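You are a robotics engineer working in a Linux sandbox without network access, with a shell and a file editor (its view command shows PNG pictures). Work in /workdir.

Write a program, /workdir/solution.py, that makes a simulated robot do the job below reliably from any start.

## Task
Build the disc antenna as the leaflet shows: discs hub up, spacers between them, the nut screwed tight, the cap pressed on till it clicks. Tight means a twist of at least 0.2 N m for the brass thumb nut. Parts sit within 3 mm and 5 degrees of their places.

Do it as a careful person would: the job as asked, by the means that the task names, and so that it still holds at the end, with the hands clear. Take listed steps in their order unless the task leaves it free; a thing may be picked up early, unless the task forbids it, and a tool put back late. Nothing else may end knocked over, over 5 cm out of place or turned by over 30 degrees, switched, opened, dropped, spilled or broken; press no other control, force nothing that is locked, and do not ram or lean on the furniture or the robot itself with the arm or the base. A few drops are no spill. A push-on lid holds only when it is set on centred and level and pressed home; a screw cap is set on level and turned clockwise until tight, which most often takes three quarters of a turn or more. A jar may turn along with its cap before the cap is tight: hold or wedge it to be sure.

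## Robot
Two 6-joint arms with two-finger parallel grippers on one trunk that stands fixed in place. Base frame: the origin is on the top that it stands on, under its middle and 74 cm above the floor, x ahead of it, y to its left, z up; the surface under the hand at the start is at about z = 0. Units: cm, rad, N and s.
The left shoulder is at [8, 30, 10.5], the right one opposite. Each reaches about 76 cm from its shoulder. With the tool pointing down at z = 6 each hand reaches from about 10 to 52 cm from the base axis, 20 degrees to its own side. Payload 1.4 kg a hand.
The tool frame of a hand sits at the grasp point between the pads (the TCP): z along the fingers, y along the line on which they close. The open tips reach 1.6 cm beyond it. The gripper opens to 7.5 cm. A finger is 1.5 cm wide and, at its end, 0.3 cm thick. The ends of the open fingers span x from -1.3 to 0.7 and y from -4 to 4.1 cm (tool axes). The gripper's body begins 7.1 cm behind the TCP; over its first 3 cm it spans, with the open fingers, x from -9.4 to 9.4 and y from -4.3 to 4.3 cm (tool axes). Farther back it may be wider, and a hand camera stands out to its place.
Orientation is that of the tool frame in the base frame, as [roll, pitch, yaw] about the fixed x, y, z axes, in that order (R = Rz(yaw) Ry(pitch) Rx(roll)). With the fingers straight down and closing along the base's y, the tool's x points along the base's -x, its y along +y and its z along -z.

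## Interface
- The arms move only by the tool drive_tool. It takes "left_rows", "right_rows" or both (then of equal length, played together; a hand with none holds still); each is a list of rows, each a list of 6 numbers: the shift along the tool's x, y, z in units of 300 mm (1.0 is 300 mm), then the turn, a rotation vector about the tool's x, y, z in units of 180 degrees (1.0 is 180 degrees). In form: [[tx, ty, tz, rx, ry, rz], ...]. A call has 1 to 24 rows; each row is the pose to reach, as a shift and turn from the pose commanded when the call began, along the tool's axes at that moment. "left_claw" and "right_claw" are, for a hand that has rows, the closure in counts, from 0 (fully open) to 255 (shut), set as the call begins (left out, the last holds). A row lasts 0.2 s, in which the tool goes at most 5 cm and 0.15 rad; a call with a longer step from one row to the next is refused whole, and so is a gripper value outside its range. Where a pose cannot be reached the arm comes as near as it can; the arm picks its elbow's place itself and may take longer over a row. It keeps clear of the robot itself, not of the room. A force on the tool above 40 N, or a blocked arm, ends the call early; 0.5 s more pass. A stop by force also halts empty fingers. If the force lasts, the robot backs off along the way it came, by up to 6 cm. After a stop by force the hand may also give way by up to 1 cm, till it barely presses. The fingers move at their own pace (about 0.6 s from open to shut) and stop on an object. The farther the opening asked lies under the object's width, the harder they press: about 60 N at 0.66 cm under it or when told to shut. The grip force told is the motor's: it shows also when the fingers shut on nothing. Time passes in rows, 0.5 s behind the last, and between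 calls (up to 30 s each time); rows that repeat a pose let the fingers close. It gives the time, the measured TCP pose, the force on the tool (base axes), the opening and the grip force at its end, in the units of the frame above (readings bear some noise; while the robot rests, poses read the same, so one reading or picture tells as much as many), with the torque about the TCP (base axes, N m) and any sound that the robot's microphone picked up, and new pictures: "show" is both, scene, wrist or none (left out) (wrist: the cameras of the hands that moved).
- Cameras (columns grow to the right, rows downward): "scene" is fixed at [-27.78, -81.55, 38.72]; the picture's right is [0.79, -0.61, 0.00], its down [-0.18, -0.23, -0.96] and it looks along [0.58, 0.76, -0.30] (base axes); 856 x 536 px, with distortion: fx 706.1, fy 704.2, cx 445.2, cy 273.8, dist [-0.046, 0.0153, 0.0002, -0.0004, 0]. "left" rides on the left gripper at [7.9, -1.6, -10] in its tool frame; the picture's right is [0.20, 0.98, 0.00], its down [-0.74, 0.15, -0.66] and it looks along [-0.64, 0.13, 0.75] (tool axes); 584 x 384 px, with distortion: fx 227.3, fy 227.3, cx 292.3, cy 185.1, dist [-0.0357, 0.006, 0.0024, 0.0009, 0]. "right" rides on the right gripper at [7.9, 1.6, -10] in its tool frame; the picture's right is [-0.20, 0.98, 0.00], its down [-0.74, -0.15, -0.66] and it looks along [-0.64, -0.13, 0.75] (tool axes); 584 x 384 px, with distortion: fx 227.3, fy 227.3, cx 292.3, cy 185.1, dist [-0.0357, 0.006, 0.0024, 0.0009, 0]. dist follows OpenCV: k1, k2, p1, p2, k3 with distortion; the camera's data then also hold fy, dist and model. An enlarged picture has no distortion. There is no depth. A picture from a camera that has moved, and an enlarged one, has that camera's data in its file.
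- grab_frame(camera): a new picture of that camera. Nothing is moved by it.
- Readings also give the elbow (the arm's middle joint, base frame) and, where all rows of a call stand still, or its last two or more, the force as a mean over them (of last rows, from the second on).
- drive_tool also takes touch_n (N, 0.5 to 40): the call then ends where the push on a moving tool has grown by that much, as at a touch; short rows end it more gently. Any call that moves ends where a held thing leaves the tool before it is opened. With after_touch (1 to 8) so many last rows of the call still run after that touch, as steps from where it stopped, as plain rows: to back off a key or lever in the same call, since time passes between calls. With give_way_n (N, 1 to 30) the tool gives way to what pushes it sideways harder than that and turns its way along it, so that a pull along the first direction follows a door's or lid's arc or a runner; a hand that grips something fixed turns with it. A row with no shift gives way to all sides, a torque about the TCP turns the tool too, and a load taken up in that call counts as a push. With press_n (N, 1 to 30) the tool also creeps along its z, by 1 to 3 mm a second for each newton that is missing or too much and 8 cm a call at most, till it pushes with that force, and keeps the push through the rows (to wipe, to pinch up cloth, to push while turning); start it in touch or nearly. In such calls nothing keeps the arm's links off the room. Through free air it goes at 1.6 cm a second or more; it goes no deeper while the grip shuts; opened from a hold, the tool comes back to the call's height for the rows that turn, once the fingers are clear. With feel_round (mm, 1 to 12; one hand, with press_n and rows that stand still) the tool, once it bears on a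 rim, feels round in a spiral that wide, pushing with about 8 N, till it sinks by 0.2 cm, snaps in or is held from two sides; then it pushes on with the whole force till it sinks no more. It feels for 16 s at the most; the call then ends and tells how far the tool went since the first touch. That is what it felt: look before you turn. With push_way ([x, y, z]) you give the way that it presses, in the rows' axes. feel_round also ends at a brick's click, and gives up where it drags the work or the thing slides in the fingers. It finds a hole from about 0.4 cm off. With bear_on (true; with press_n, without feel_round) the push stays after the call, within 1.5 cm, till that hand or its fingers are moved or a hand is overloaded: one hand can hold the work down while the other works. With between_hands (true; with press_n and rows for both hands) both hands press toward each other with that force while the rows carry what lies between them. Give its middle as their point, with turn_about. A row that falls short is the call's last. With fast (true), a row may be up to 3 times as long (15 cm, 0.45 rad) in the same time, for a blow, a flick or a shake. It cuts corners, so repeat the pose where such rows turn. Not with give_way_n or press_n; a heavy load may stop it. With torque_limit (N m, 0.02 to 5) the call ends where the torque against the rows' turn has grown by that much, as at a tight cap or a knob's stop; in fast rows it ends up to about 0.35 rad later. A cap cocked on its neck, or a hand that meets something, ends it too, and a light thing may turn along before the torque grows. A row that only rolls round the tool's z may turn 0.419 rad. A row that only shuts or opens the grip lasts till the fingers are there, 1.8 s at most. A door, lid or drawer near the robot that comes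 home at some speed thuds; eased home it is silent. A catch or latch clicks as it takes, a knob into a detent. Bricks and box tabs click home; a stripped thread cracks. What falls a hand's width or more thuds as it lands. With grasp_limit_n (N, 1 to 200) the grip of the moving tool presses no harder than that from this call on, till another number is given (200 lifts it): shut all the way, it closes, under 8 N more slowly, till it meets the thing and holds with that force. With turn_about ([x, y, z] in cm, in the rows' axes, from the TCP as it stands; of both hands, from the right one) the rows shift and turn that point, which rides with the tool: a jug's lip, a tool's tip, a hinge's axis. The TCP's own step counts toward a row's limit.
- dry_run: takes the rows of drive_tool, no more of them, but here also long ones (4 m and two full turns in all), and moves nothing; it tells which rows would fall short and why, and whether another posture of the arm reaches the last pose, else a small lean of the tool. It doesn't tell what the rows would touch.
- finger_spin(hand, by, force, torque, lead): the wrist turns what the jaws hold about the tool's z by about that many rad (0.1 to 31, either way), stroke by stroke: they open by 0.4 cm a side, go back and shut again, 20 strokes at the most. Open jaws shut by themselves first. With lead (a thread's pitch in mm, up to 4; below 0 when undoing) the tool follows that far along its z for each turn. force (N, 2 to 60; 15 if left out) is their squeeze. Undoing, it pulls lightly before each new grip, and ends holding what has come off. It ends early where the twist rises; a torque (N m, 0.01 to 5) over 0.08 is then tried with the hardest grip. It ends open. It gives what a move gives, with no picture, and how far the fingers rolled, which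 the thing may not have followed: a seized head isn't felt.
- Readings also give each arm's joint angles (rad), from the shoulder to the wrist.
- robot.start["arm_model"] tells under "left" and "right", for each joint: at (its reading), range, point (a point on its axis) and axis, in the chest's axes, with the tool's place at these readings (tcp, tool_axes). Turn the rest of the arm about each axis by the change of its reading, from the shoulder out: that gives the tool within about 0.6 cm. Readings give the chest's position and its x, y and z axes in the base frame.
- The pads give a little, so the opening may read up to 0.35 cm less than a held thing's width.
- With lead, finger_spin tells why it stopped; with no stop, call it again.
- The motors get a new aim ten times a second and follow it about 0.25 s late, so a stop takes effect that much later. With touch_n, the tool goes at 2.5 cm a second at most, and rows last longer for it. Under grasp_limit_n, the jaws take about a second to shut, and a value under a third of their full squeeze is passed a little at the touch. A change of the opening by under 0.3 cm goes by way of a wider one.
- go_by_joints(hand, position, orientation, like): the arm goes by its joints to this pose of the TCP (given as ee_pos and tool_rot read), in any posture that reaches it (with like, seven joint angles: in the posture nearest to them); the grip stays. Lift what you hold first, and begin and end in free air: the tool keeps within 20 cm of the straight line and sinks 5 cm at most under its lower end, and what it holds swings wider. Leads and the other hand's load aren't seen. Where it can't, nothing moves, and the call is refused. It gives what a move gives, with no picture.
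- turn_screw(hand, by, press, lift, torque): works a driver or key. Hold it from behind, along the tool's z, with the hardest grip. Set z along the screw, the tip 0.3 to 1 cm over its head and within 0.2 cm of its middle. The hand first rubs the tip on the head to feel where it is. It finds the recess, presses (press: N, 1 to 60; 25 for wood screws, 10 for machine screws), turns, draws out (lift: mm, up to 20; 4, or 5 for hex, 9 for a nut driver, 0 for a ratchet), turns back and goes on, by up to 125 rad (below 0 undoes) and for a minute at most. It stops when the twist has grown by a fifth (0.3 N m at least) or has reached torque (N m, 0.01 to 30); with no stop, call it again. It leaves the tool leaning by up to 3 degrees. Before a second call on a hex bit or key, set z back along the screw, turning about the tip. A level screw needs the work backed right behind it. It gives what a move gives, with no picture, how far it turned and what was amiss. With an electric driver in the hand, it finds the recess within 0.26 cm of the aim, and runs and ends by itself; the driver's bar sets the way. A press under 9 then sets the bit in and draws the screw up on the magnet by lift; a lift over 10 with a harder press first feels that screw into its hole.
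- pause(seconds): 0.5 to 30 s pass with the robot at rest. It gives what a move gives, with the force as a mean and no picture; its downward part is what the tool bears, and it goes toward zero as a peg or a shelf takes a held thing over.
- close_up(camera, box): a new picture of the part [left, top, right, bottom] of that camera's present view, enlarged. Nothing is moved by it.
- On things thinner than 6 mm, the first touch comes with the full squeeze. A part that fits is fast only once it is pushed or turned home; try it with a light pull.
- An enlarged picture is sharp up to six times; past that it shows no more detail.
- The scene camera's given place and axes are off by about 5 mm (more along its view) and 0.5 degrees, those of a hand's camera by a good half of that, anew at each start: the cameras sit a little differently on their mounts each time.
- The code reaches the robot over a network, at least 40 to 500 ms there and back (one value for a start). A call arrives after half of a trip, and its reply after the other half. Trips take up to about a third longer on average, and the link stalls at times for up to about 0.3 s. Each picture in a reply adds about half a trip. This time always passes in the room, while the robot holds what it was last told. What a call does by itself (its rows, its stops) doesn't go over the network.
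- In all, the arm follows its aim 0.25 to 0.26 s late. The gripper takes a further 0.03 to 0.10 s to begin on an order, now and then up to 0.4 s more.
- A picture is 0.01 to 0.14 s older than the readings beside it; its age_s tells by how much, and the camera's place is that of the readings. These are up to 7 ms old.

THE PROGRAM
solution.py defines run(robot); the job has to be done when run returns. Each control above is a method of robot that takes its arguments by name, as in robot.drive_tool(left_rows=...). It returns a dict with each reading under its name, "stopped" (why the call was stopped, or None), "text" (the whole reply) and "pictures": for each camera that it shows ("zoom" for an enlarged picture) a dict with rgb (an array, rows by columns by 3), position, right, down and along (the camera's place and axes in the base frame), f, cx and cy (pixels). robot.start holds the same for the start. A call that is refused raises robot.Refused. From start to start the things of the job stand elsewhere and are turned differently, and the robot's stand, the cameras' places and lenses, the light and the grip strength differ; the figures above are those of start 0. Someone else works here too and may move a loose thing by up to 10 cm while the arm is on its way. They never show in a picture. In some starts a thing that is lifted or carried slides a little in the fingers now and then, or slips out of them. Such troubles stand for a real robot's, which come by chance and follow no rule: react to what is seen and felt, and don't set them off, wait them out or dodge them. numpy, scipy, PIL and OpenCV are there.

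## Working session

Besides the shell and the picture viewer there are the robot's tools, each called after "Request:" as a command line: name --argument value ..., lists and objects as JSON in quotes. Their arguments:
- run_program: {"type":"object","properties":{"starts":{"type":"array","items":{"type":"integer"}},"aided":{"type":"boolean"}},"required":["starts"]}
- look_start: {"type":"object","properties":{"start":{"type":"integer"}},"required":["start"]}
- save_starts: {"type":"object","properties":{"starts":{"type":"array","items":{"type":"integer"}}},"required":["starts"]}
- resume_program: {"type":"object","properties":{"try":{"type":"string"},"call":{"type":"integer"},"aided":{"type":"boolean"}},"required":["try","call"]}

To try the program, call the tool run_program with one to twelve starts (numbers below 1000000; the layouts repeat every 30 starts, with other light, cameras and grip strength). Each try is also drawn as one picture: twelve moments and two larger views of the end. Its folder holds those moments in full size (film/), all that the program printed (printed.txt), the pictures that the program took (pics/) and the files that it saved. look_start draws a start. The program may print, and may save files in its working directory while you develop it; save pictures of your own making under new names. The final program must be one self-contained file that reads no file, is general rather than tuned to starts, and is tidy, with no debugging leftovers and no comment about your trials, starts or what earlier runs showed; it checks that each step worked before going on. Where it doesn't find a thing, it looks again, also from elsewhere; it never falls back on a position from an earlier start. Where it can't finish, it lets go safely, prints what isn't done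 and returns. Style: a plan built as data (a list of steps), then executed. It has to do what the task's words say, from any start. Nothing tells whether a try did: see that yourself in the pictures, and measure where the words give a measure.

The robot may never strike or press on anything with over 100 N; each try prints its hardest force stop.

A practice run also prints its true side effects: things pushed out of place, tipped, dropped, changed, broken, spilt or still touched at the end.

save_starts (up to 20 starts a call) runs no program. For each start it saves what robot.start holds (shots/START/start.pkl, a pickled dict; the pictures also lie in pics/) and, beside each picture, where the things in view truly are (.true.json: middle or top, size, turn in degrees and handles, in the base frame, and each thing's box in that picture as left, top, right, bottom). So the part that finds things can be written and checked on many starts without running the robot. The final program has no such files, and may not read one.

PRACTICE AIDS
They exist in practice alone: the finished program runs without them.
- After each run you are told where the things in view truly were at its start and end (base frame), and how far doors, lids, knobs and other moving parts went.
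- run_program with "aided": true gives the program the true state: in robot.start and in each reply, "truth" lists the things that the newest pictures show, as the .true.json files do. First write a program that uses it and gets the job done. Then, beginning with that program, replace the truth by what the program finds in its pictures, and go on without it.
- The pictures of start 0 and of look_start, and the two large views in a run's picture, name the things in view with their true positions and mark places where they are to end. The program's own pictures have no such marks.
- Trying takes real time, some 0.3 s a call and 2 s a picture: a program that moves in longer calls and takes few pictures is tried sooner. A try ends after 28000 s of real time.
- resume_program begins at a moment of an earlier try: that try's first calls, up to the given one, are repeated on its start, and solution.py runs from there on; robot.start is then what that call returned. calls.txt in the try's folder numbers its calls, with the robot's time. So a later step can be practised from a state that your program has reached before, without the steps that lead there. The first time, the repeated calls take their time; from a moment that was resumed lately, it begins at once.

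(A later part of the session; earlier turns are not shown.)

```bash
cd /workdir && ls && wc -l src/*.py && cat mk.sh && cat src/c_arm.py
```

```text
dev
mk.sh
pics
runs
shots
solution.py
src
start0
  356 src/a_geom.py
  299 src/b_shapes.py
  287 src/c_arm.py
  809 src/d_job.py
 1751 total
#!/bin/bash
# mk.sh [dev tail files...]; with none, the final program
cd /workdir
if [ $# = 0 ]; then cat src/*.py | grep -v '# DEBUG$' > solution.py; else cat src/*.py "$@" > solution.py; fi
python -m pyflakes solution.py 2>/dev/null; python -m py_compile solution.py && rm -rf __pycache__


# ---------------------------------------------------------------- the arms

class Trouble(Exception):
    """A step did not work out; the message says what was seen or felt."""


class Chain:
    """The kinematics of an arm's six joints. The elbow is kept from being stretched."""

    LEAST_BEND = 0.42

    def __init__(self, model, chest):
        self.used = [i for i, axis in enumerate(model["axis"]) if norm(axis) > 0.5]
        self.at, self.limits = np.array(model["at"])[self.used], np.array(model["range"])[self.used]
        self.limits[2, 0] = self.LEAST_BEND
        self.points = np.array(model["point"])[self.used] + chest
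        self.axes = unit(np.array(model["axis"])[self.used])
        self.tool = pose_of(np.array(model["tcp"]) + chest, spin(rotvec(np.array(model["tool_axes"]).T)))

    def place(self, joints):
        """The axes of the joints, a point on each, and the tool's pose."""
        link, axes, points = np.eye(4), [], []
        for axis, point, turn in zip(self.axes, self.points, joints - self.at):
            axes.append(link[:3, :3] @ axis)
            points.append(carry(link, point))
            link = link @ turn_about(point, spin(axis * turn))
        return np.array(axes), np.array(points), link @ self.tool

    def solve(self, pose, joints, spare=0.0):
        """The joint angles that come nearest to a pose, and whether they reach it."""
        weight, low, high = np.array([1, 1, 1, 20, 20, 20.0]), self.limits[:, 0] + spare, self.limits[:, 1] - spare
        for _ in range(40):
            axes, points, tool = self.place(joints)
            miss = gap_between(tool, pose) * weight
            slopes = np.hstack([np.cross(axes, tool[:3, 3] - points), axes]) * weight
            slopes[np.where(slopes @ miss < 0, joints <= low, joints >= high)] = 0
            step = np.linalg.solve(slopes @ slopes.T + (0.1 + miss @ miss) * np.eye(6), slopes @ miss)
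            before, joints = joints, np.clip(joints + step, low, high)
            if norm(joints - before) < 1e-4:
                break
        return joints, norm(miss) < 0.05


class Arm:
    """An arm with its camera. Poses are those on the table, as far as the arm has learnt its own errors.

    One filter holds these errors, each in units of its likely size, and last the place of the rod.
    """

    PLAY = np.array([0.08, 0.15, 0.2, 0.62, 0.45, 0.5]) * DEG

    def __init__(self, robot, side):
        self.robot, self.side, self.sign = robot, side, 1 if side == "left" else -1
        self.chain = Chain(robot.start["arm_model"][side], np.array(robot.start["chest position"]))
        self.root = self.chain.points[0] * [1, 1, 0]
        self.read(robot.start)
        self.order, self.aim, self.push, self.droop = self.reading, self.joints, np.zeros(6), np.zeros(6)
        count = len(self.error_modes(self.joints)[0]) + 2
        self.errors, self.doubt = np.zeros(count), np.eye(count)
        self.lens = robot.start["pictures"][side]
        self.mount = self.told_mount = inverse(self.reading) @ self.camera_pose(self.lens)
        self.pictures = 1
        self.load = self.held = self.taken_from = None
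        self.overreach = 0.03

    def read(self, reply):
        self.reply = reply
        self.reading = pose_of(reply[self.side + "_ee_pos"],
                               Rotation.from_euler("xyz", reply[self.side + "_tool_rot"]).as_matrix())
        self.joints = self.chain.solve(self.reading, np.array(reply[self.side + "_joint angles"])[self.chain.used])[0]
        self.width = reply[self.side + "_width"]

    # -------- learning its errors

    def error_modes(self, joints):
        """What each error does: a turn, a point on that turn's axis, and a shift.

        The arm stands askew, its joints are offset and sag, the hand sits askew, and up at the rod all is a bit other.
        """
        axes, points, tool = self.chain.place(joints)
        tcp, nothing = tool[:3, 3], np.zeros(3)
        sags = (np.cross(tcp - points, -UP) * axes).sum(1) / 30 * [0, 0.5, 0.5, 0.5, 0, 0]
        raised = np.clip((tcp[2] - 9) / 5, 0, 1) * np.clip((tool[2, 2] + 0.98) / 0.06, 0, 1)
        turns = [(axis * size, self.root) for axis, size in zip(np.eye(3), (0.3, 0.5))]
        for axis, point, offset, sag in zip(axes, points, (0.4, 0.6, 0.8, 1.3, 1.6, 2.5), sags):
            turns += [(axis * offset, point), (axis * sag, point)]
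        turns += [(axis * 0.3, tcp) for axis in (*tool[:3, :3].T, axes[3] * raised, np.cross(axes[3], UP) * raised)]
        shifts = [UP * 0.3, UP * 0.12 * raised, *tool[:3, :3].T * 0.15]
        return np.array([(turn * DEG, point, nothing) for turn, point in turns]
                        + [(nothing, nothing, shift) for shift in shifts]).swapaxes(0, 1)

    def correction(self, joints):
        """What takes a pose as it is read to the pose on the table."""
        turns, points, shifts = self.error_modes(joints)
        total = pose_of(self.errors[:-2] @ shifts, np.eye(3))
        for turn, point in zip(turns * self.errors[:-2, None], points):
            if turn.any():
                total = total @ turn_about(point, spin(turn))
        return total

    @property
    def pose(self):
        return self.correction(self.joints) @ self.reading

    @property
    def rod(self):
        """Where this arm takes the rod's tip to be."""
        return np.r_[self.errors[-2:], ROD_TOP]

    def expect_rod(self, place):
        """Forget where the rod was; it is about here."""
        self.errors[-2:] = place[:2]
        self.doubt[-2:, :] = self.doubt[:, -2:] = 0
        self.doubt[-2:, -2:] = np.eye(2) * 3.0 ** 2

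    def distrust(self):
        """Be ready to learn the errors anew."""
        self.doubt = (self.doubt + np.eye(len(self.errors))) / 2

    def allow_creep(self, distance):
        self.doubt[-2:, -2:] += np.eye(2) * distance ** 2

    def learn(self, fit, solid, level, axis_sd=0.0, on_rod=False, level_sd=0.0):
        """Learn from a thing that stands upright at a known level. Gives its fit anew, or None if it doesn't."""
        middle = fit.base + fit.axis * solid.middle
        turns, points, shifts = self.error_modes(self.joints)
        rows = slice(0 if on_rod else 2, 5)
        slopes = np.vstack([np.c_[np.cross(turns, middle - points) + shifts, turns[:, :2]], -np.eye(5)[:2]]).T[rows]
        miss = np.r_[np.r_[self.rod[:2], level + solid.middle] - middle, np.cross(fit.axis, UP)[:2]][rows]
        blur = inverse(fit.certainty + np.diag([1, 1, 1, 1, 1, 1.0])) + np.diag([0, 0, level_sd, axis_sd, axis_sd, 0]) ** 2
        play = np.diag(np.repeat([0.05, 0.15 * DEG] if on_rod else [0.12, 0.35 * DEG], 3) ** 2)
        pull = np.linalg.solve(slopes @ self.doubt @ slopes.T + (blur + play)[rows, rows],
                               np.c_[miss, slopes @ self.doubt])
        note('      learn', miss * np.array([1, 1, 1, 57.3, 57.3])[rows], 'chi %.1f' % (miss @ pull[:, 0]))  # DEBUG
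        if miss @ pull[:, 0] > 35:
            return None
        before = self.correction(self.joints)
        self.errors = self.errors + self.doubt @ slopes.T @ pull[:, 0]
        self.doubt = self.doubt - self.doubt @ slopes.T @ pull[:, 1:]
        motion = blur[:, rows] @ pull[:, 0]
        axis = spin(motion[3:]) @ fit.axis
        return Fit(middle + motion[:3] - axis * solid.middle, axis, fit.score).carried(
            self.correction(self.joints) @ inverse(before))

    # -------- moving

    def joints_for(self, pose, near=None, spare=0.0):
        """The joint readings at a pose, and whether the arm reaches it with so much to spare."""
        if near is None:
            away = pose[:3, 3] - 15 * pose[:3, 2] - self.root
            near = np.array([np.arctan2(away[1], away[0]), 0.3, 1.4, 0.9, 1.57, 0.0])
        for _ in range(2):
            near, reached = self.chain.solve(inverse(self.correction(near)) @ pose, near, spare)
        return near, reached

    def send(self, orders, opening=None, **limits):
        """Command these poses in turn. Tells whether nothing stopped the arm."""
        if opening is not None:
            limits[self.side + "_claw"] = int(np.clip(round((7.5 - opening) * 34), 0, 255))
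        for first in range(0, len(orders), 24):
            steps = [inverse(self.order) @ pose for pose in orders[first:first + 24]]
            rows = [np.r_[step[:3, 3] / 30, rotvec(step[:3, :3]) / np.pi].tolist() for step in steps]
            self.read(self.robot.drive_tool(**{self.side + "_rows": rows}, **limits))
            if self.reply["stopped"] or "out of reach" in self.reply["text"]:
                self.order, self.aim, self.push = self.reading, self.joints, np.zeros(6)
                return False
            self.order = orders[first:first + 24][-1]
        return True

    def drive(self, path, free, **limits):
        """Go through joint angles, aiming beyond each joint's play. In free air, learn how the joints droop."""
        self.aim = self.joints if free else self.aim
        orders = [self.order]
        for joints in path:
            self.push = np.clip(self.push + (joints - self.aim) / (0.1 * DEG), -1, 1)
            self.aim = joints
            orders += line(orders[-1], self.chain.place(joints + self.PLAY * self.push + self.droop)[2], 4.8, 0.145)
        arrived = self.send(orders[1:] + orders[-1:], **limits)
        if arrived and free:
            self.droop = self.droop + np.clip(0.4 * (self.aim - self.joints), -0.5 * DEG, 0.5 * DEG)
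        return arrived

    def move(self, *poses, step=2.0, free=True, **limits):
        """Go in straight lines."""
        path = [self.joints if free else self.aim]
        for pose in poses:
            start = self.correction(path[-1]) @ self.chain.place(path[-1])[2]
            for waypoint in line(start, pose, step, 0.11):
                path.append(self.joints_for(waypoint, path[-1])[0])
        return self.drive(path[1:], free, **limits)

    def route(self, *poses):
        """Joint angles for a long way, on which the joints turn evenly."""
        path = [self.joints]
        for pose in poses:
            start, goal = path[-1], self.joints_for(pose)[0]
            tools = [self.chain.place(joints)[2] for joints in np.linspace(start, goal, 7)]
            count = 1.2 * sum(norm(gap_between(a, b).reshape(2, 3), axis=1) for a, b in zip(tools, tools[1:]))
            path += list(np.linspace(start, goal, int((count / [4.0, 0.12]).max()) + 2)[1:])
        return path[1:] + path[-1:]

    def grip(self, opening):
        return self.send([self.order] * 4, opening)

    def require(self, arrived):
        if not arrived:
            raise Trouble(f"the {self.side} arm did not get there: {self.reply['stopped'] or 'out of reach'}")

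    def bearing(self, point):
        return np.arctan2(*(point - self.root)[1::-1])

    def azimuth(self, near=0.0):
        """The azimuth toward which the fingers lean, within half a turn of a given one."""
        return near + np.arctan2(*(self.pose[:3, 2] @ spin(UP * near))[1::-1])

    def twist(self, point):
        """The torque on the hand about the upright through a point."""
        lever = (self.pose[:3, 3] - point) / 100
        return self.reply[self.side + "_wrist_torque"][2] + np.cross(lever, self.reply[self.side + "_force"])[2]

    def balls(self, joints, width):
        """Balls that cover the hand with what it holds, and balls that cover the forearm."""
        hand = [(x, side * (y + width / 2), z, radius) for x, y, z, radius in FINGER_BALLS for side in (1, -1)]
        hand += BODY_BALLS + [(x, -0.2 * self.sign * x, z, radius) for x, z, radius in CAMERA_BALLS]
        if self.load:
            ring = np.array([heading(a) for a in np.arange(8) * np.pi / 4]) @ upright_frame(self.held.axis).T
            hand += [(*point, 0.6) for point in self.held.base + ring * (self.load.solid.radius - 0.4)]
        _, points, tool = self.chain.place(joints)
        hand = np.vstack([np.c_[carry(tool, np.array(hand)[:, :3]), np.array(hand)[:, 3]], (*points[4], 5.0)])
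        forearm = np.c_[np.linspace(points[2], points[3], 7), np.full(7, 4.0)]
        correction = self.correction(joints)
        return [np.c_[carry(correction, balls[:, :3]), balls[:, 3]] for balls in (hand, forearm)]

    # -------- looking

    @staticmethod
    def camera_pose(picture):
        axes = np.array([picture["right"], picture["down"], picture["along"]], float).T
        return pose_of(picture["position"], spin(rotvec(axes)))

    def view(self, picture, tool):
        camera = tool @ self.mount
        view = View(picture, camera[:3, 3], camera[:3, :3])
        view.tool = tool
        return view

    def placed(self, picture, fingers=True):
        """The view of a new picture. Its camera's place tells the tool's, by how the two differ on average."""
        camera = self.camera_pose(picture)
        self.pictures += 1
        self.told_mount = nudged(self.told_mount,
                                 gap_between(self.told_mount, inverse(self.reading) @ camera) / self.pictures)
        view = self.view(picture, self.correction(self.joints) @ camera @ inverse(self.told_mount))
        if fingers:
            view.block([carry(view.tool, body) for body in [RAIL] + FINGERS[0].bodies(self.width)
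                        + FINGERS[1].bodies(self.width)])
        return view

    def look(self):
        return self.placed(self.robot.grab_frame(camera=self.side)["pictures"][self.side])

    def look_at(self, points, margin, fingers=True):
        """An enlarged picture of these points and so many cm around them."""
        wide = self.view(self.lens, self.pose)
        pixels = wide.project(points)
        border = margin * wide.scale(np.mean(points, 0))
        low, high = pixels.min(0) - border, pixels.max(0) + border
        size = wide.size * np.clip(((high - low) / wide.size).max(), 1 / 6, 1)
        corner = np.clip((low + high - size) / 2, 0, wide.size - size)
        box = [int(round(v)) for v in (*corner, *(corner + size))]
        return self.placed(self.robot.close_up(camera=self.side, box=box)["pictures"]["zoom"], fingers)

    def find_own_fingers(self):
        """Measure where the camera sits against the open fingers. Tells whether both were seen well."""
        certainty, pull = np.eye(3) / 0.3 ** 2, np.zeros(3)
        for finger in FINGERS:
            pad = finger.pad(self.width)
            picture = self.look_at(carry(self.pose, [pad + [0, 0, 0.9]]), 0, fingers=False).picture
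            fit = find_solid(self.view(picture, np.eye(4)), finger, pad, UP, 1.1, 1e-3)
            if fit.score < 0.7:
                return False
            certainty += fit.certainty[:3, :3]
            pull += fit.certainty[:3, :3] @ (fit.base - pad)
        self.mount = shifted(self.mount, -np.linalg.solve(certainty, pull))
        return True
```

```bash
cd /workdir && cat src/a_geom.py
```

```text
import copy

import cv2
import numpy as np
from scipy import ndimage
from scipy.spatial.transform import Rotation

UP = np.array([0.0, 0.0, 1.0])
DEG = np.pi / 180
norm, inverse = np.linalg.norm, np.linalg.inv


# ---------------------------------------------------------------- geometry

def unit(v):
    return v / norm(v, axis=-1, keepdims=True)


def spin(rotvec):
    return cv2.Rodrigues(np.asarray(rotvec, float))[0]


def rotvec(R):
    return Rotation.from_matrix(R).as_rotvec()


def swing(a, b):
    """The shortest turn that takes the direction a to b."""
    c = np.cross(a, b)
    return spin(c * np.arctan2(norm(c), a @ b) / max(norm(c), 1e-12))


def angle(a, b):
    return np.arctan2(norm(np.cross(a, b)), a @ b)


def upright_frame(axis):
    return swing(UP, axis) if axis[2] > -0.999999 else np.diag([1.0, -1.0, -1.0])


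def heading(azimuth):
    return np.array([np.cos(azimuth), np.sin(azimuth), 0.0])


def at_level(point, z):
    return np.r_[point[:2], z]


def leaning(azimuth, lean):
    """Tool axes for fingers that point down and lean toward an azimuth, closing level."""
    return spin(UP * azimuth) @ spin([0, -lean, 0]) @ np.diag([-1.0, 1.0, -1.0])


def pose_of(position, axes):
    pose = np.eye(4)
    pose[:3, :3], pose[:3, 3] = axes, position
    return pose


def carry(pose, points):
    return np.asarray(points) @ pose[:3, :3].T + pose[:3, 3]


def shifted(pose, shift):
    return pose_of(pose[:3, 3] + shift, pose[:3, :3])


def turn_about(point, turn):
    return pose_of(point - turn @ point, turn)


def gap_between(a, b):
    """The shift and the turn, in base axes, that take pose a to pose b."""
    return np.r_[b[:3, 3] - a[:3, 3], rotvec(b[:3, :3] @ a[:3, :3].T)]


def nudged(pose, gap):
    return pose_of(pose[:3, 3] + gap[:3], spin(gap[3:]) @ pose[:3, :3])


def line(start, end, step, turn):
    """Poses from after start up to end, at most a step and a turn apart."""
    gap = gap_between(start, end)
    count = int(max(norm(gap[:3]) / step, norm(gap[3:]) / turn)) + 1
    return [nudged(start, gap * (i + 1) / count) for i in range(count)]


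def room_beside(balls, posts):
    """The least gap between balls (x, y, z, radius) and upright posts (x, y, radius, top)."""
    balls, posts = balls[:, None], np.reshape(posts, (-1, 4))
    return (np.hypot(np.maximum(norm(balls[..., :2] - posts[:, :2], axis=2) - posts[:, 2], 0),
                     np.maximum(balls[..., 2] - posts[:, 3], 0)) - balls[..., 3]).min(initial=99.0)


def room_between(balls, others):
    return (norm(balls[:, None, :3] - others[:, :3], axis=2) - balls[:, 3:] - others[:, 3]).min()


# ---------------------------------------------------------------- finding shapes in pictures

class View:
    """A picture with its camera, placed in some frame."""

    def __init__(self, picture, eye, axes):
        self.picture, self.eye, self.axes = picture, eye, axes
        self.rgb = picture["rgb"].astype(np.float32)
        self.size = np.array(self.rgb.shape[1::-1])
        self.focal = np.array([picture["f"], picture.get("fy", picture["f"])])
        self.centre = np.array([picture["cx"], picture["cy"]])
        self.dist = np.asarray(picture.get("dist", np.zeros(5)), float)
        self.blocked = np.zeros(self.rgb.shape[:2], np.float32)

    def bend(self, xy):
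        k1, k2, p1, p2, k3 = self.dist
        x, y = xy[..., 0], xy[..., 1]
        r2 = np.minimum(x * x + y * y, 4.0)
        radial = 1 + r2 * (k1 + r2 * (k2 + r2 * k3))
        return np.stack([x * radial + 2 * p1 * x * y + p2 * (r2 + 2 * x * x),
                         y * radial + 2 * p2 * x * y + p1 * (r2 + 2 * y * y)], -1)

    def project(self, points):
        local = (np.asarray(points) - self.eye) @ self.axes
        return self.bend(local[..., :2] / np.maximum(local[..., 2:], 0.1)) * self.focal + self.centre

    def rays(self, pixels):
        seen = (np.asarray(pixels, float) - self.centre) / self.focal
        xy = seen
        for _ in range(5):
            xy = xy + seen - self.bend(xy)
        return unit(np.concatenate([xy, np.ones_like(xy[..., :1])], -1)) @ self.axes.T

    def on_level(self, pixels, z):
        rays = self.rays(pixels)
        return self.eye + rays * (z - self.eye[2]) / np.minimum(rays[..., 2:], -0.02)

    def inside(self, pixels, margin=0):
        return np.all((pixels >= margin) & (pixels <= self.size - 1 - margin), -1)

    def clear(self, pixels, margin=0):
        return self.inside(pixels, margin) & (sample(self.blocked, pixels) == 0)

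    def cover(self, bodies):
        """The part of the picture that convex bodies, each given by its points, take up."""
        mask = np.zeros(self.rgb.shape[:2], np.uint8)
        for body in bodies:
            pixels = np.clip(self.project(body), -3000, 3000)
            cv2.fillConvexPoly(mask, cv2.convexHull(np.int32(pixels * 16)), 1, shift=4)
        return mask

    def block(self, bodies, margin=3):
        """Leave out of every search what these bodies hide."""
        self.blocked[cv2.dilate(self.cover(bodies), np.ones((2 * margin + 1,) * 2, np.uint8)) > 0] = 1

    def with_ripple(self, period):
        """The same view with a further colour: how strongly the picture ripples with this period in pixels."""
        light, phases = self.rgb.mean(2), np.arange(-7, 8) / 4
        shifts = [cv2.warpAffine(light, np.c_[np.eye(2), period * phase], light.shape[::-1],
                                 borderMode=cv2.BORDER_REPLICATE) for phase in phases]
        wave = np.hanning(17)[1:-1] / 8 * np.exp(2j * np.pi * phases)
        other = copy.copy(self)
        other.rgb = np.float32(np.dstack([self.rgb, 80 * np.tanh(np.abs(np.tensordot(wave, shifts, 1)) / 3)]))
        return other

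    def scale(self, point):
        """Pixels to the centimetre at a point."""
        return self.focal[0] / max((point - self.eye) @ self.axes[:, 2], 0.1)


def sample(image, pixels):
    flat = pixels.reshape(len(pixels), -1, 2).astype(np.float32)
    values = cv2.remap(image, flat, None, cv2.INTER_LINEAR, borderMode=cv2.BORDER_REPLICATE)
    return values.reshape(pixels.shape[:-1] + image.shape[2:])


class Solid:
    """A turned part: cones (radius below, radius above, from, to) and further rings (radius, height)."""

    def __init__(self, cones, rings=(), rims=True):
        self.cones = cones
        self.rings = sorted(set(rings) | {rim for c in cones for rim in ((c[0], c[2]), (c[1], c[3])) if rims})
        self.radius = max(max(c[:2]) for c in cones)
        self.height = max(c[3] for c in cones)
        self.middle = (self.height + min(c[2] for c in cones)) / 2

    def hides(self, points, eye):
        """Which points, in the part's own axes, lie behind or in it."""
        way = eye - points
        way[:, 2] = np.where(np.abs(way[:, 2]) < 1e-6, 1e-6, way[:, 2])
        nearest = -(points[:, :2] * way[:, :2]).sum(1) / np.maximum((way[:, :2] ** 2).sum(1), 1e-9)
        hidden = np.zeros(len(points), bool)
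        for r0, r1, z0, z1 in self.cones:
            a, b = (z0 + 0.002 - points[:, 2]) / way[:, 2], (z1 - 0.002 - points[:, 2]) / way[:, 2]
            first, last = np.maximum(np.minimum(a, b), 0), np.maximum(a, b)
            for t in (first, last, np.clip(nearest, first, last)):
                p = points + way * t[:, None]
                radius = r0 + (r1 - r0) * (p[:, 2] - z0) / (z1 - z0)
                hidden |= (last > first) & (norm(p[:, :2], axis=1) < radius - 0.002)
        return hidden

    def edges(self, base, axis, eye, step):
        """Visible edge points about a step apart, and their directions."""
        frame = upright_frame(axis)
        eye = (eye - base) @ frame
        facing = np.arctan2(eye[1], eye[0])
        arcs = [(r, z, np.linspace(0, 2 * np.pi, int(np.clip(2 * np.pi * r / step, 16, 200)), endpoint=False))
                for r, z in self.rings]
        points = [np.c_[r * np.cos(a), r * np.sin(a), 0 * a + z] for r, z, a in arcs]
        ways = [np.c_[-np.sin(a), np.cos(a), 0 * a] for _, _, a in arcs]
        for r0, r1, z0, z1 in self.cones:
            at_eye = (r0 + (r1 - r0) * (eye[2] - z0) / (z1 - z0)) / max(norm(eye[:2]), 1e-6)
            count = int((z1 - z0) / step)
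            if abs(at_eye) < 1 and count:
                t = (np.arange(count)[:, None] + 0.5) / count
                for side in (-1, 1):
                    out = heading(facing + side * np.arccos(at_eye))
                    low, high = out * r0 + UP * z0, out * r1 + UP * z1
                    points.append(low + (high - low) * t)
                    ways.append(np.tile(unit(high - low), (count, 1)))
        points, ways = np.vstack(points), np.vstack(ways)
        seen = ~self.hides(points, eye)
        return base + points[seen] @ frame.T, ways[seen] @ frame.T

    def bodies(self, base, axis):
        ring = np.array([heading(a) for a in np.arange(40) * np.pi / 20])
        return [base + np.vstack([ring * r0 + UP * z0, ring * r1 + UP * z1]) @ upright_frame(axis).T
                for r0, r1, z0, z1 in self.cones]


def edge_candidates(image, pixels, normals, reach):
    """For each pixel, the offsets along its normal at which the picture has edges, and their strength."""
    steps = np.arange(-reach - 1, reach + 1.01, 0.5)
    along = np.array([-1.5, 0, 1.5])[:, None] * (normals[:, None, None, ::-1] * [1, -1])
    cuts = sample(image, pixels[:, None, None] + steps[:, None, None] * normals[:, None, None] + along).mean(2)
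    slope = norm(ndimage.gaussian_filter1d(cuts, 1.4, axis=1, order=1, mode="nearest"), axis=2) * 2
    before, here, after = slope[:, :-2], slope[:, 1:-1], slope[:, 2:]
    peak = (here > before) & (here >= after)
    offsets = steps[1:-1] + 0.25 * (before - after) / np.minimum(before - 2 * here + after, -1e-6)
    strength = np.where(peak & (here > 1.5), (here - 1.5) / (np.abs(here) + 6.0), 0)
    best = np.argsort(-strength, 1)[:, :6]
    return np.take_along_axis(offsets, best, 1), np.take_along_axis(strength, best, 1)


def rigid_slopes(view, points, ways, pivot):
    """Pixels and normals of edge points, and their shift along the normal for a small rigid motion."""
    pixels = view.project(points)
    normals = unit(view.project(points + 0.01 * ways) - pixels + 1e-9)[:, ::-1] * [1, -1]
    shift = np.stack([((view.project(points + 0.01 * e) - pixels) * normals).sum(1) * 100
                      for e in np.eye(3)], 1)
    return pixels, normals, np.hstack([shift, np.cross(points - pivot, shift)])


def settle_edges(slopes, offsets, strength, prior, pull, start, widths):
    """Soft matching of model edges to picture edges, ever narrower; gives the motion and its certainty."""
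    motion = start
    for width in widths:
        for _ in range(3):
            miss = offsets - (slopes @ motion)[:, None]
            odds = strength * np.exp(-0.5 * (miss / width) ** 2)
            share = odds / (odds.sum(1, keepdims=True) + 0.08)
            weight = share.sum(1) / (3 * width) ** 2
            certainty = (slopes.T * weight) @ slopes
            motion = np.linalg.solve(certainty + prior,
                                     slopes.T @ (share * offsets).sum(1) / (3 * width) ** 2 + prior @ pull)
    miss = offsets - (slopes @ motion)[:, None]
    support = (np.minimum(strength / 0.4, 1) * np.exp(-0.5 * (miss / 1.0) ** 2)).max(1)
    return motion, certainty, support


class Fit:
    """Where a part is: the middle of its underside, its axis, and the share of its edges that were found."""

    def __init__(self, base, axis, score=0.0, certainty=None):
        self.base, self.axis, self.score, self.certainty = base, axis, score, certainty

    def carried(self, pose):
        return Fit(carry(pose, self.base), pose[:3, :3] @ self.axis, self.score)


def nodding(view, base, axis):
    """The motion in which a part tips toward the camera."""
    return np.r_[0, 0, 0, unit(np.cross(axis, view.eye - base))]


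def fit_solid(view, solid, base, axis, shift_sd, turn_sd, reach, nod_sd=np.inf):
    """Lay a part's edges on those of the picture, starting at most reach pixels off."""
    nod = nodding(view, base, axis) / nod_sd
    prior = np.diag(1 / np.r_[np.ones(3) * shift_sd, np.ones(3) * turn_sd] ** 2) + np.outer(nod, nod)
    middle = first_middle = base + axis * solid.middle
    first_axis, fit = axis, Fit(base, axis)
    for reach in (reach, max(reach / 2, 3), 3):
        points, ways = solid.edges(fit.base, fit.axis, view.eye, 4 / view.scale(middle))
        pixels, normals, slopes = rigid_slopes(view, points, ways, middle)
        usable = view.clear(pixels, 3)
        if usable.sum() < 12:
            return Fit(base, axis)
        offsets, strength = edge_candidates(view.rgb, pixels[usable], normals[usable], reach)
        motion, certainty, support = settle_edges(
            slopes[usable], offsets, strength, prior, np.r_[first_middle - middle, np.cross(fit.axis, first_axis)],
            np.zeros(6), np.geomspace(reach / 2, 0.6, 5))
        middle, new_axis = middle + motion[:3], spin(motion[3:]) @ fit.axis
        fit = Fit(middle - new_axis * solid.middle, new_axis, support.mean(), certainty)
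    return fit


def edge_field(image):
    """The direction of the picture's edges as a doubled angle, of length one where they are strong."""
    smooth = cv2.GaussianBlur(image, (0, 0), 1.0)
    gx, gy = cv2.Sobel(smooth, -1, 1, 0) / 8, cv2.Sobel(smooth, -1, 0, 1) / 8
    xx, yy, xy = (gx * gx).sum(2), (gy * gy).sum(2), (gx * gy).sum(2)
    return np.dstack([xx - yy, 2 * xy]) / (xx + yy + 12)[..., None]


def likely_places(view, solid, base, axis, spread, count=3):
    """Slide a part's outline over the picture, nearer and farther too, up to spread cm from a guess."""
    middle = base + axis * solid.middle
    scale, distance = view.scale(middle), norm(middle - view.eye)
    shrink = max(1.0, solid.radius * scale / 45)
    field = edge_field(cv2.resize(view.rgb, None, fx=1 / shrink, fy=1 / shrink, interpolation=cv2.INTER_AREA))
    field *= 1 - cv2.resize(view.blocked, field.shape[1::-1])[..., None]
    reach = int(spread * scale / shrink) + 2
    margin = 2 * reach + 1
    field = np.pad(field, ((margin, margin), (margin, margin), (0, 0)))
    extent = max(2 * solid.radius, 2 * (solid.height - solid.middle)) * scale / shrink
    steps = int(spread / distance * extent / 4)
    found = []
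    for depth in distance + np.arange(-steps, steps + 1) * 4 * distance / extent:
        centre = view.eye + unit(middle - view.eye) * depth
        points, ways = solid.edges(centre - axis * solid.middle, axis, view.eye, 4 * shrink / scale)
        pixels = view.project(points)
        way = unit(view.project(points + 0.01 * ways) - pixels + 1e-9)
        doubled = np.float32(np.c_[way[:, 1] ** 2 - way[:, 0] ** 2, -2 * way[:, 0] * way[:, 1]])
        corners = np.int32(np.round((pixels + 0.5) / shrink - 0.5)) + margin - reach
        usable = np.all((corners >= 0) & (corners + margin <= field.shape[1::-1]), 1)
        score = np.zeros((margin, margin), np.float32)
        for (x, y), direction in zip(corners[usable], doubled[usable]):
            score += field[y:y + margin, x:x + margin] @ direction / len(points)
        for _ in range(count):
            _, best, _, (x, y) = cv2.minMaxLoc(score)
            pixel = view.project(centre) + np.array([x - reach, y - reach]) * shrink
            found.append((best, pixel, view.eye + view.rays(pixel) * depth - axis * solid.middle))
            cv2.circle(score, (x, y), 5, -1, -1)
    places = []
    for _, pixel, place in sorted(found, key=lambda f: -f[0]):
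        if len(places) < count and all(norm(pixel - p) > 5 * shrink for p, _ in places):
            places.append((pixel, place))
    return [place for _, place in places], 5 * shrink


def best_fit(fits):
    return max(fits, key=lambda fit: fit.score)


def find_solid(view, solid, base, axis, spread, turn_sd, count=3):
    """The best fit of a part within spread cm of a guess."""
    places, reach = likely_places(view, solid, base, axis, spread, count)
    return best_fit(fit_solid(view, solid, place, axis, 1.0, turn_sd, reach) for place in places)
```

```bash
cd /workdir && cat src/b_shapes.py
```

```text
# ---------------------------------------------------------------- the rod and the fingers

GROOVES = -0.26 - 0.1 * np.arange(27)
THREAD_END = -2.985
SHAFT = Solid([(0.295, 0.295, -2.95, -0.35)], rims=False)
ROD_END = Solid([(0.295, 0.295, -2.95, -0.3), (0.24, 0.195, -0.3, 0.0)], [(0.195, 0.0)], rims=False)


def match_thread(view, fit, spread, step):
    """Shift a rod along itself and along the view until its grooves and their ends meet the picture's."""
    tip, axis = fit.base, fit.axis
    toward = unit(np.cross(np.cross(axis, view.eye - tip), axis))
    a = np.linspace(-0.7, 0.7, 21)[:, None]
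    heights = np.arange(-3.6 - spread, 0.6 + spread, 0.004)
    pixels = view.project(tip + heights[:, None, None] * axis
                          + 0.28 * (toward * np.cos(a) + np.cross(axis, toward) * np.sin(a)))
    seen = view.clear(pixels, 1).all(1)
    light = np.log(sample(view.rgb, pixels).sum(-1) + 30).mean(1)
    dark = ndimage.gaussian_filter1d(light, 10) - light
    dip = dark - (np.roll(dark, 12) + np.roll(dark, -12)) / 2
    groove, end = (np.tanh(dip / 0.04) - 0.4) * seen, 2 * np.tanh(dark / 0.25) * seen
    front = tip + 0.26 * toward + axis * SHAFT.middle
    distance = norm(front - view.eye)
    stretch = np.exp(np.arange(-spread, spread, step) / distance)[:, None, None]
    shift = np.arange(-spread, spread, step / 4)[:, None]

    def total(values, places):
        return np.interp(SHAFT.middle + shift + (places - SHAFT.middle) / stretch, heights, values).sum(2)

    score = total(groove, GROOVES) + total(end, np.array([THREAD_END]))
    peaks, _ = ndimage.label(score > score.max() - 1.5)
    i, j = ndimage.center_of_mass(score - score.max() + 1.5, peaks, peaks.flat[score.argmax()])
    moved = view.eye + (front + axis * (j * step / 4 - spread) - view.eye) * np.exp((i * step - spread) / distance)
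    return Fit(tip + moved - front, axis, score.max())


def find_rod(view, tip, axis, spread):
    """The threaded end of the rod within spread cm of a guess, or None. The fit's base is the rod's tip.

    The grooves tell the range, given how the rod tips toward the camera; that is left as guessed.
    """
    def sides(place, shift_sd):
        return fit_solid(rippled, SHAFT, place, axis, shift_sd, 3 * DEG, 8, 0.02 * DEG)

    rippled = view.with_ripple(np.diff(view.project(tip - np.outer([1.45, 1.55], axis)), axis=0)[0])
    places = likely_places(rippled, ROD_END, tip, axis, spread, 5)[0] + [tip]
    rough = best_fit(match_thread(view, sides(place, 0.2), spread + 0.3, 0.04) for place in places)
    side = nodding(view, rough.base, axis)[3:]
    outlines = [sides(rough.base + side * off, 0.08) for off in (0, -0.15, 0.15, -0.3, 0.3)]
    fit, outline = max(((match_thread(view, each, 0.5, 0.01), each) for each in outlines),
                       key=lambda pair: pair[0].score / 12 + pair[1].score)
    if fit.score < 4 or outline.score < 0.35:
        return None
    sight = view.eye - fit.base - fit.axis * ROD_END.middle
    range_sd, roll_sd = 0.04 * (18 / fit.score) ** 3, 0.2 * DEG / outline.score ** 2
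    slips = np.array([np.r_[sight / np.tan(angle(sight, fit.axis)), side] * 5 * DEG,
                      np.r_[0, 0, 0, np.cross(side, fit.axis)] * roll_sd, np.r_[0, 0, 0, fit.axis],
                      np.r_[unit(sight) * range_sd, 0, 0, 0], np.r_[side * 0.02, 0, 0, 0],
                      np.r_[fit.axis * 0.08, 0, 0, 0]])
    fit.certainty = inverse(slips.T @ slips)
    return fit


class Fingertip:
    """The outline of a finger's end, from the middle of its pad, in tool axes."""

    radius, middle, height = 0.4, 0.8, 1.6
    LINES = np.array([[[0.59, 0, 1.55], [-0.46, 0, 1.57]], [[-0.46, 0, 1.57], [-1.4, 0, 0.57]],
                      [[0.64, 0.262, 1.49], [0.68, 0.51, 0.0]], [[0.59, 0.01, 1.55], [0.59, 0.24, 1.56]]])
    SECTIONS = [(1.57, -0.46, 0.65, 0.29), (-0.6, -2.5, 0.8, 0.65), (-3.5, -5.5, 1.0, 1.8), (-6.5, -9.4, 1.2, 2.7)]

    def __init__(self, side):
        self.mirror = np.array([1.0, side, 1.0])

    def edges(self, base, axis, eye, step):
        points, ways = [], []
        for a, b in self.LINES * self.mirror:
            t = np.linspace(0.1, 0.9, 3 + int(norm(b - a) / step))[:, None]
            points.append(base + a + (b - a) * t)
            ways.append(unit(b - a) + 0 * t)
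        return np.vstack(points), np.vstack(ways)

    def pad(self, width):
        return np.array([0.0, width / 2, 0.0]) * self.mirror

    def bodies(self, width):
        cuts = [[[x, y, z] for x in (back, front) for y in (0, thick)] for z, back, front, thick in self.SECTIONS]
        return [np.array(a + b) * self.mirror + self.pad(width) for a, b in zip(cuts, cuts[1:])]


FINGERS = (Fingertip(1), Fingertip(-1))
RAIL = np.array([[x, y, z] for x in (-9.4, 1.2) for y in (-4.8, 4.8) for z in (-5.6, -11.0)])
PAD_CORNER = np.array([0.59, 0.0, 1.55])
FINGER_BALLS = [(0.0, 0.15, 1.1, 0.5), (-0.6, 0.3, -0.4, 1.1), (-0.5, 0.7, -2.5, 1.4), (-3.0, 0.7, -2.7, 1.4),
                (-0.5, 1.2, -5.3, 1.8), (-4.2, 1.2, -5.5, 1.8), (-7.8, 1.2, -6.0, 1.8)]
BODY_BALLS = ([(x, y, -8.6, 2.2) for x in (-0.8, -4.3, -7.8) for y in (-3, 0, 3)]
              + [(-4.3, 0, z, 3.3) for z in (-12, -15, -18)])
CAMERA_BALLS = [(8.7, -10.9, 1.7), (6.0, -11.5, 1.0), (3.0, -12.0, 1.2)]


# ---------------------------------------------------------------- the parts

class Kind:
    """A kind of part: its shape and colour, the diameter that is gripped, and how low the fingers reach on it."""

    def __init__(self, name, solid, colour, width, grip_level, axis_sd):
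        self.name, self.solid, self.colour = name, solid, colour
        self.width, self.grip_level, self.axis_sd = width, grip_level, axis_sd * DEG

    def has_colour(self, view, fit):
        """Whether what lies within a fit has the right colour. That tells the small parts, which are shaped alike."""
        inside = view.cover(self.solid.bodies(fit.base, fit.axis))
        around = cv2.dilate(inside, np.ones((41, 41), np.uint8)) - inside
        own, other = (view.rgb[mask > view.blocked] + 3 for mask in (inside, around))
        if self.solid.radius > 1 or not len(own) or not len(other):
            return True
        (red, green, _), floor = np.median(own, 0), np.median(other[:, 1])
        pale = np.percentile(own[:, 0], 85) > min(1.2 * floor, 200) and green > 0.6 * floor
        return self.colour == ("red" if red > 1.7 * green else "pale" if pale else "black")


def disc(name, radius, colour):
    solid = Solid([(radius, radius, 0, 0.15), (0.79, 0.79, 0.15, 1.19)], [(0.33, 1.19), (0.385, 1.19)])
    return Kind(name, solid, colour, 1.58, 0.3, 0.2)


LARGE_DISC = disc("large silver disc", 4.8, "pale")
COPPER_DISC = disc("copper disc", 3.4, "copper")
GOLD_DISC = disc("gold disc", 2.7, "gold")
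SMALL_DISC = disc("small silver disc", 2.1, "pale")
WHITE_SPACER = Kind("white spacer", Solid([(0.75, 0.75, 0, 1.09)], [(0.36, 1.09)]), "pale", 1.5, 0.2, 1.5)
BLACK_SPACER = Kind("black spacer", Solid([(0.745, 0.745, 0, 2.0)], [(0.39, 2.0)]), "black", 1.5, 0.8, 1.0)
NUT = Kind("brass thumb nut", Solid([(0.8, 0.8, 0, 0.45), (1.297, 1.297, 0.45, 1.4)], [(0.33, 1.4)]),
           "gold", 2.6, 0.35, 1.0)
CAP = Kind("red cap", Solid([(0.7, 0.7, 0, 1.3), (0.7, 0.52, 1.3, 1.575)], [(0.7, 0.03), (0.7, 1.025), (0.52, 1.575)],
                            rims=False), "red", 1.4, 0.45, 4.0)
KINDS = (LARGE_DISC, COPPER_DISC, GOLD_DISC, SMALL_DISC, WHITE_SPACER, BLACK_SPACER, NUT, CAP)
PEG = Solid([(0.25, 0.25, 0, 0.55), (0.25, 0.16, 0.55, 0.7)], [(0.25, 0), (0.16, 0.7)], rims=False)
SMALL_PLATE = Solid(SMALL_DISC.solid.cones[:1])

TRAY_FLOOR, TRAY_RIM, FOOT_SIDE, FOOT_TOP, COLLAR_TOP, ROD_TOP = 0.4, 1.1, 11.0, 1.5, 2.6, 20.7
BENCH_HALF = 55.0


class Loose:
    """A part on the bench: where it is, the level of the floor under it, and the things round it.

    These are posts whose places are measured from the part. A flat part is known to stand upright on that floor.
    """

    def __init__(self, kind, base, floor, around=()):
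        self.kind, self.base, self.axis, self.flat = kind, base, UP, True
        self.floor, self.around = floor, list(around)

    def middle(self):
        return self.base + self.axis * self.kind.solid.middle

    def is_lying(self):
        return self.axis[2] < 0.5

    def posts(self):
        return np.reshape(self.around, (-1, 4)) + np.r_[self.middle()[:2], 0, 0]


def find_askew(view, part, spread):
    """The best fit of a part that may have come to lie tilted or on its side."""
    solid, fits = part.kind.solid, []
    ways = [(12, 6), (25, 8)] + [(90, 16)] * (solid.radius < 2)
    axes = [spin(heading(2 * np.pi * i / count) * tilt * DEG) @ UP for tilt, count in [(0, 1)] + ways
            for i in range(count)]
    for axis in axes:
        fit = find_solid(view, solid, part.middle() - axis * solid.middle, axis, spread, 10 * DEG, 1)
        fit = fit_solid(view, solid, fit.base, fit.axis, 1.0, 10 * DEG, 6)
        if -0.7 < np.vstack(solid.bodies(fit.base, fit.axis))[:, 2].min() - part.floor < 1.6:
            fits.append(fit)
    return best_fit(fits + [Fit(part.base, UP)])


def pegs_beside(view, solid, base):
    """The tray's pegs next to an upright part, as posts measured from that part."""
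    view.block(solid.bodies(base, UP), 6)
    places, reach = likely_places(view, PEG, base, UP, solid.radius + 2.2, 6)
    middle = UP * PEG.middle
    fits = [fit_solid(view, PEG, view.on_level(view.project(place + middle), (base + middle)[2]) - middle, UP,
                      0.15, 0.01, reach) for place in places]
    return [(*(fit.base - base)[:2], PEG.radius, TRAY_FLOOR + PEG.height) for fit in fits
            if fit.score > 0.42 and 0.27 < norm(fit.base - base) - solid.radius < 2.5]


def hand_grey(view):
    """The colour in which the grey rail of the hand shows in a whole picture."""
    return view.rgb[335:375, 230:350].reshape(-1, 3).mean(0) + 3


def colour_masks(rgb, grey, seen):
    """Sort pixels by colour."""
    rgb = rgb + 3
    red = np.log(rgb[..., 0] / rgb[..., 1] * grey[1] / grey[0])
    blue = np.log(rgb[..., 2] / rgb[..., 1] * grey[1] / grey[2])
    bench = red < -0.13
    light = rgb[..., 1] / np.median(rgb[..., 1][seen & bench] if (seen & bench).any() else rgb[..., 1])
    warm = ~bench & (red - blue > 0.36)
    plain = ~bench & ~warm
    masks = {"pale": plain & (light > 0.85), "black": (plain & (light < 0.95)) | (~warm & (light < 0.45)),
             "red": warm & (red > 0.3) & (blue > -0.45 * red), "gold": warm & (blue < -1.8 * red),
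             "copper": warm & (blue <= -0.45 * red) & (blue >= -1.8 * red),
             "tray": bench & (blue < 0.02), "table": bench & (blue >= 0.02)}
    return {name: mask & seen for name, mask in masks.items()}


class Map:
    """A whole picture laid out on a level plane, sorted by colour."""

    CORNER, SIZE, CELL = np.array([-2.0, -66.0]), (64, 132), 0.125

    def __init__(self, view, level):
        self.view, self.level = view, level
        grid = self.place(np.stack(np.indices([int(n / self.CELL) for n in self.SIZE]), -1))
        pixels = view.project(grid)
        way = grid - view.eye
        self.seen = view.clear(pixels, 2) & (way @ view.axes[:, 2] > 0.5 * norm(way, axis=-1)) & (
            norm(way, axis=-1) < 2.6 * view.eye[2] + 5)
        self.masks = colour_masks(sample(view.rgb, pixels), hand_grey(view), self.seen)

    def place(self, cells):
        return np.concatenate([self.CORNER + cells * self.CELL, 0 * cells[..., :1] + self.level], -1)

    def share(self, mask, point, *radii):
        """How much of some circles round a point lies in a mask."""
        rings = np.array([[point + heading(a) * r for a in np.arange(24) * np.pi / 12] for r in radii])
        return sample(np.float32(mask), ((rings[..., :2] - self.CORNER) / self.CELL)[..., ::-1]).mean()

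    def blots(self, mask):
        """The middles and radii of the round patches of a mask."""
        mask = ndimage.binary_closing(mask, iterations=1)
        holes, count = ndimage.label(~mask)
        mask |= (np.bincount(holes.ravel(), minlength=count + 1) * self.CELL ** 2 < 3.0)[holes]
        depth = cv2.GaussianBlur(cv2.distanceTransform(np.uint8(mask), cv2.DIST_L2, 5), (0, 0), 1.0) * self.CELL
        cells = np.argwhere((depth == ndimage.maximum_filter(depth, 9)) & (depth > 0.4) & (depth < 7))
        blots = []
        for cell in sorted(cells, key=lambda c: -depth[tuple(c)]):
            if all(norm(self.place(cell) - point) > radius + 0.5 for point, radius in blots):
                blots.append((self.place(cell), depth[tuple(cell)] + 0.06))
        return blots

    def sightings(self):
        """What may be parts: (how doubtful, kind, where its underside would be), the surest first."""
        found = []
        patches = [(colour, self.masks[colour]) for colour in sorted({kind.colour for kind in KINDS})]
        patches += [("pale", self.masks["pale"] | self.masks["table"]),
                    ("any", self.seen & ~self.masks["tray"] & ~self.masks["table"])]
        for colour, mask in patches:
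            for point, radius in self.blots(mask):
                same, tray, table = (self.share(m, point, 1.3 * radius + 0.6, 1.3 * radius + 1.3) for m in (
                    mask, self.masks["tray"], self.masks["table"]))
                floor = TRAY_FLOOR if tray > table else 0.0
                pixel = self.view.project(point)
                base = at_level(self.view.on_level(pixel, floor + (0.15 if radius > 1.7 else 0.8)), floor)
                for kind in KINDS:
                    misfit = abs(radius - kind.solid.radius) / (0.22 + 0.15 * kind.solid.radius)
                    doubt = misfit + 4 * same + 3 * (1 - tray - table) + 0.6 * table + 0.5 * (colour == "any")
                    if (kind.colour == colour or colour == "any" and kind.solid.radius > 1) and misfit < 1.5:
                        found.append((doubt, kind, base))
        sightings = []
        for doubt, kind, base in sorted(found, key=lambda f: f[0]):
            if doubt < 2.5 and not any(norm(base - place) < 1.4 if other is kind else
                                       norm(base - place) < other.solid.radius - 1.5 * kind.solid.radius
                                       for _, other, place in sightings):
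                sightings.append((doubt, kind, base))
        return sightings

    def surroundings(self, sightings, kind, base):
        """The other parts and the rim of a tray round a part, as posts measured from it."""
        tray, table = (ndimage.binary_opening(self.masks[name], iterations=3) for name in ("tray", "table"))
        rim = self.place(np.argwhere(tray & ndimage.binary_dilation(table, iterations=2))[::3]) - base
        return [(x, y, 0.2, TRAY_RIM) for x, y, _ in rim if kind.solid.radius - 0.3 < np.hypot(x, y) < 4] + [
            (*(place - base)[:2], max(cone[:2]), place[2] + cone[3])
            for doubt, other, place in sightings for cone in other.solid.cones
            if doubt < 1.4 and norm(place - base) > kind.solid.radius + 0.6]

    def foot(self):
        """How well the best dark square on the bench fits the antenna's foot, and its middle."""
        shrink = 4
        size = (self.seen.shape[1] // shrink, self.seen.shape[0] // shrink)
        dark, bench = (cv2.resize(np.float32(mask), size, interpolation=cv2.INTER_AREA) for mask in (
            self.masks["black"], self.masks["table"] | self.masks["tray"]))
        offsets = (np.stack(np.indices((41, 41)), -1) - 20) * shrink * self.CELL
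        best = (0.0, None)
        for yaw in np.arange(0, 90, 7.5) * DEG:
            out = np.abs(offsets @ spin(UP * yaw)[:2, :2]).max(-1) - FOOT_SIDE / 2
            rim, around = np.float32((out < 0) & (out > -1.5)), np.float32((out > 0.5) & (out < 2.0))
            score = (cv2.filter2D(dark - bench, -1, rim / rim.sum(), borderType=cv2.BORDER_CONSTANT)
                     + cv2.filter2D(bench - dark, -1, around / around.sum(), borderType=cv2.BORDER_CONSTANT)) / 2
            _, top, _, (column, row) = cv2.minMaxLoc(score)
            if top > best[0]:
                best = (top, self.place((np.array([row, column]) + 0.5) * shrink - 0.5))
        return best
```

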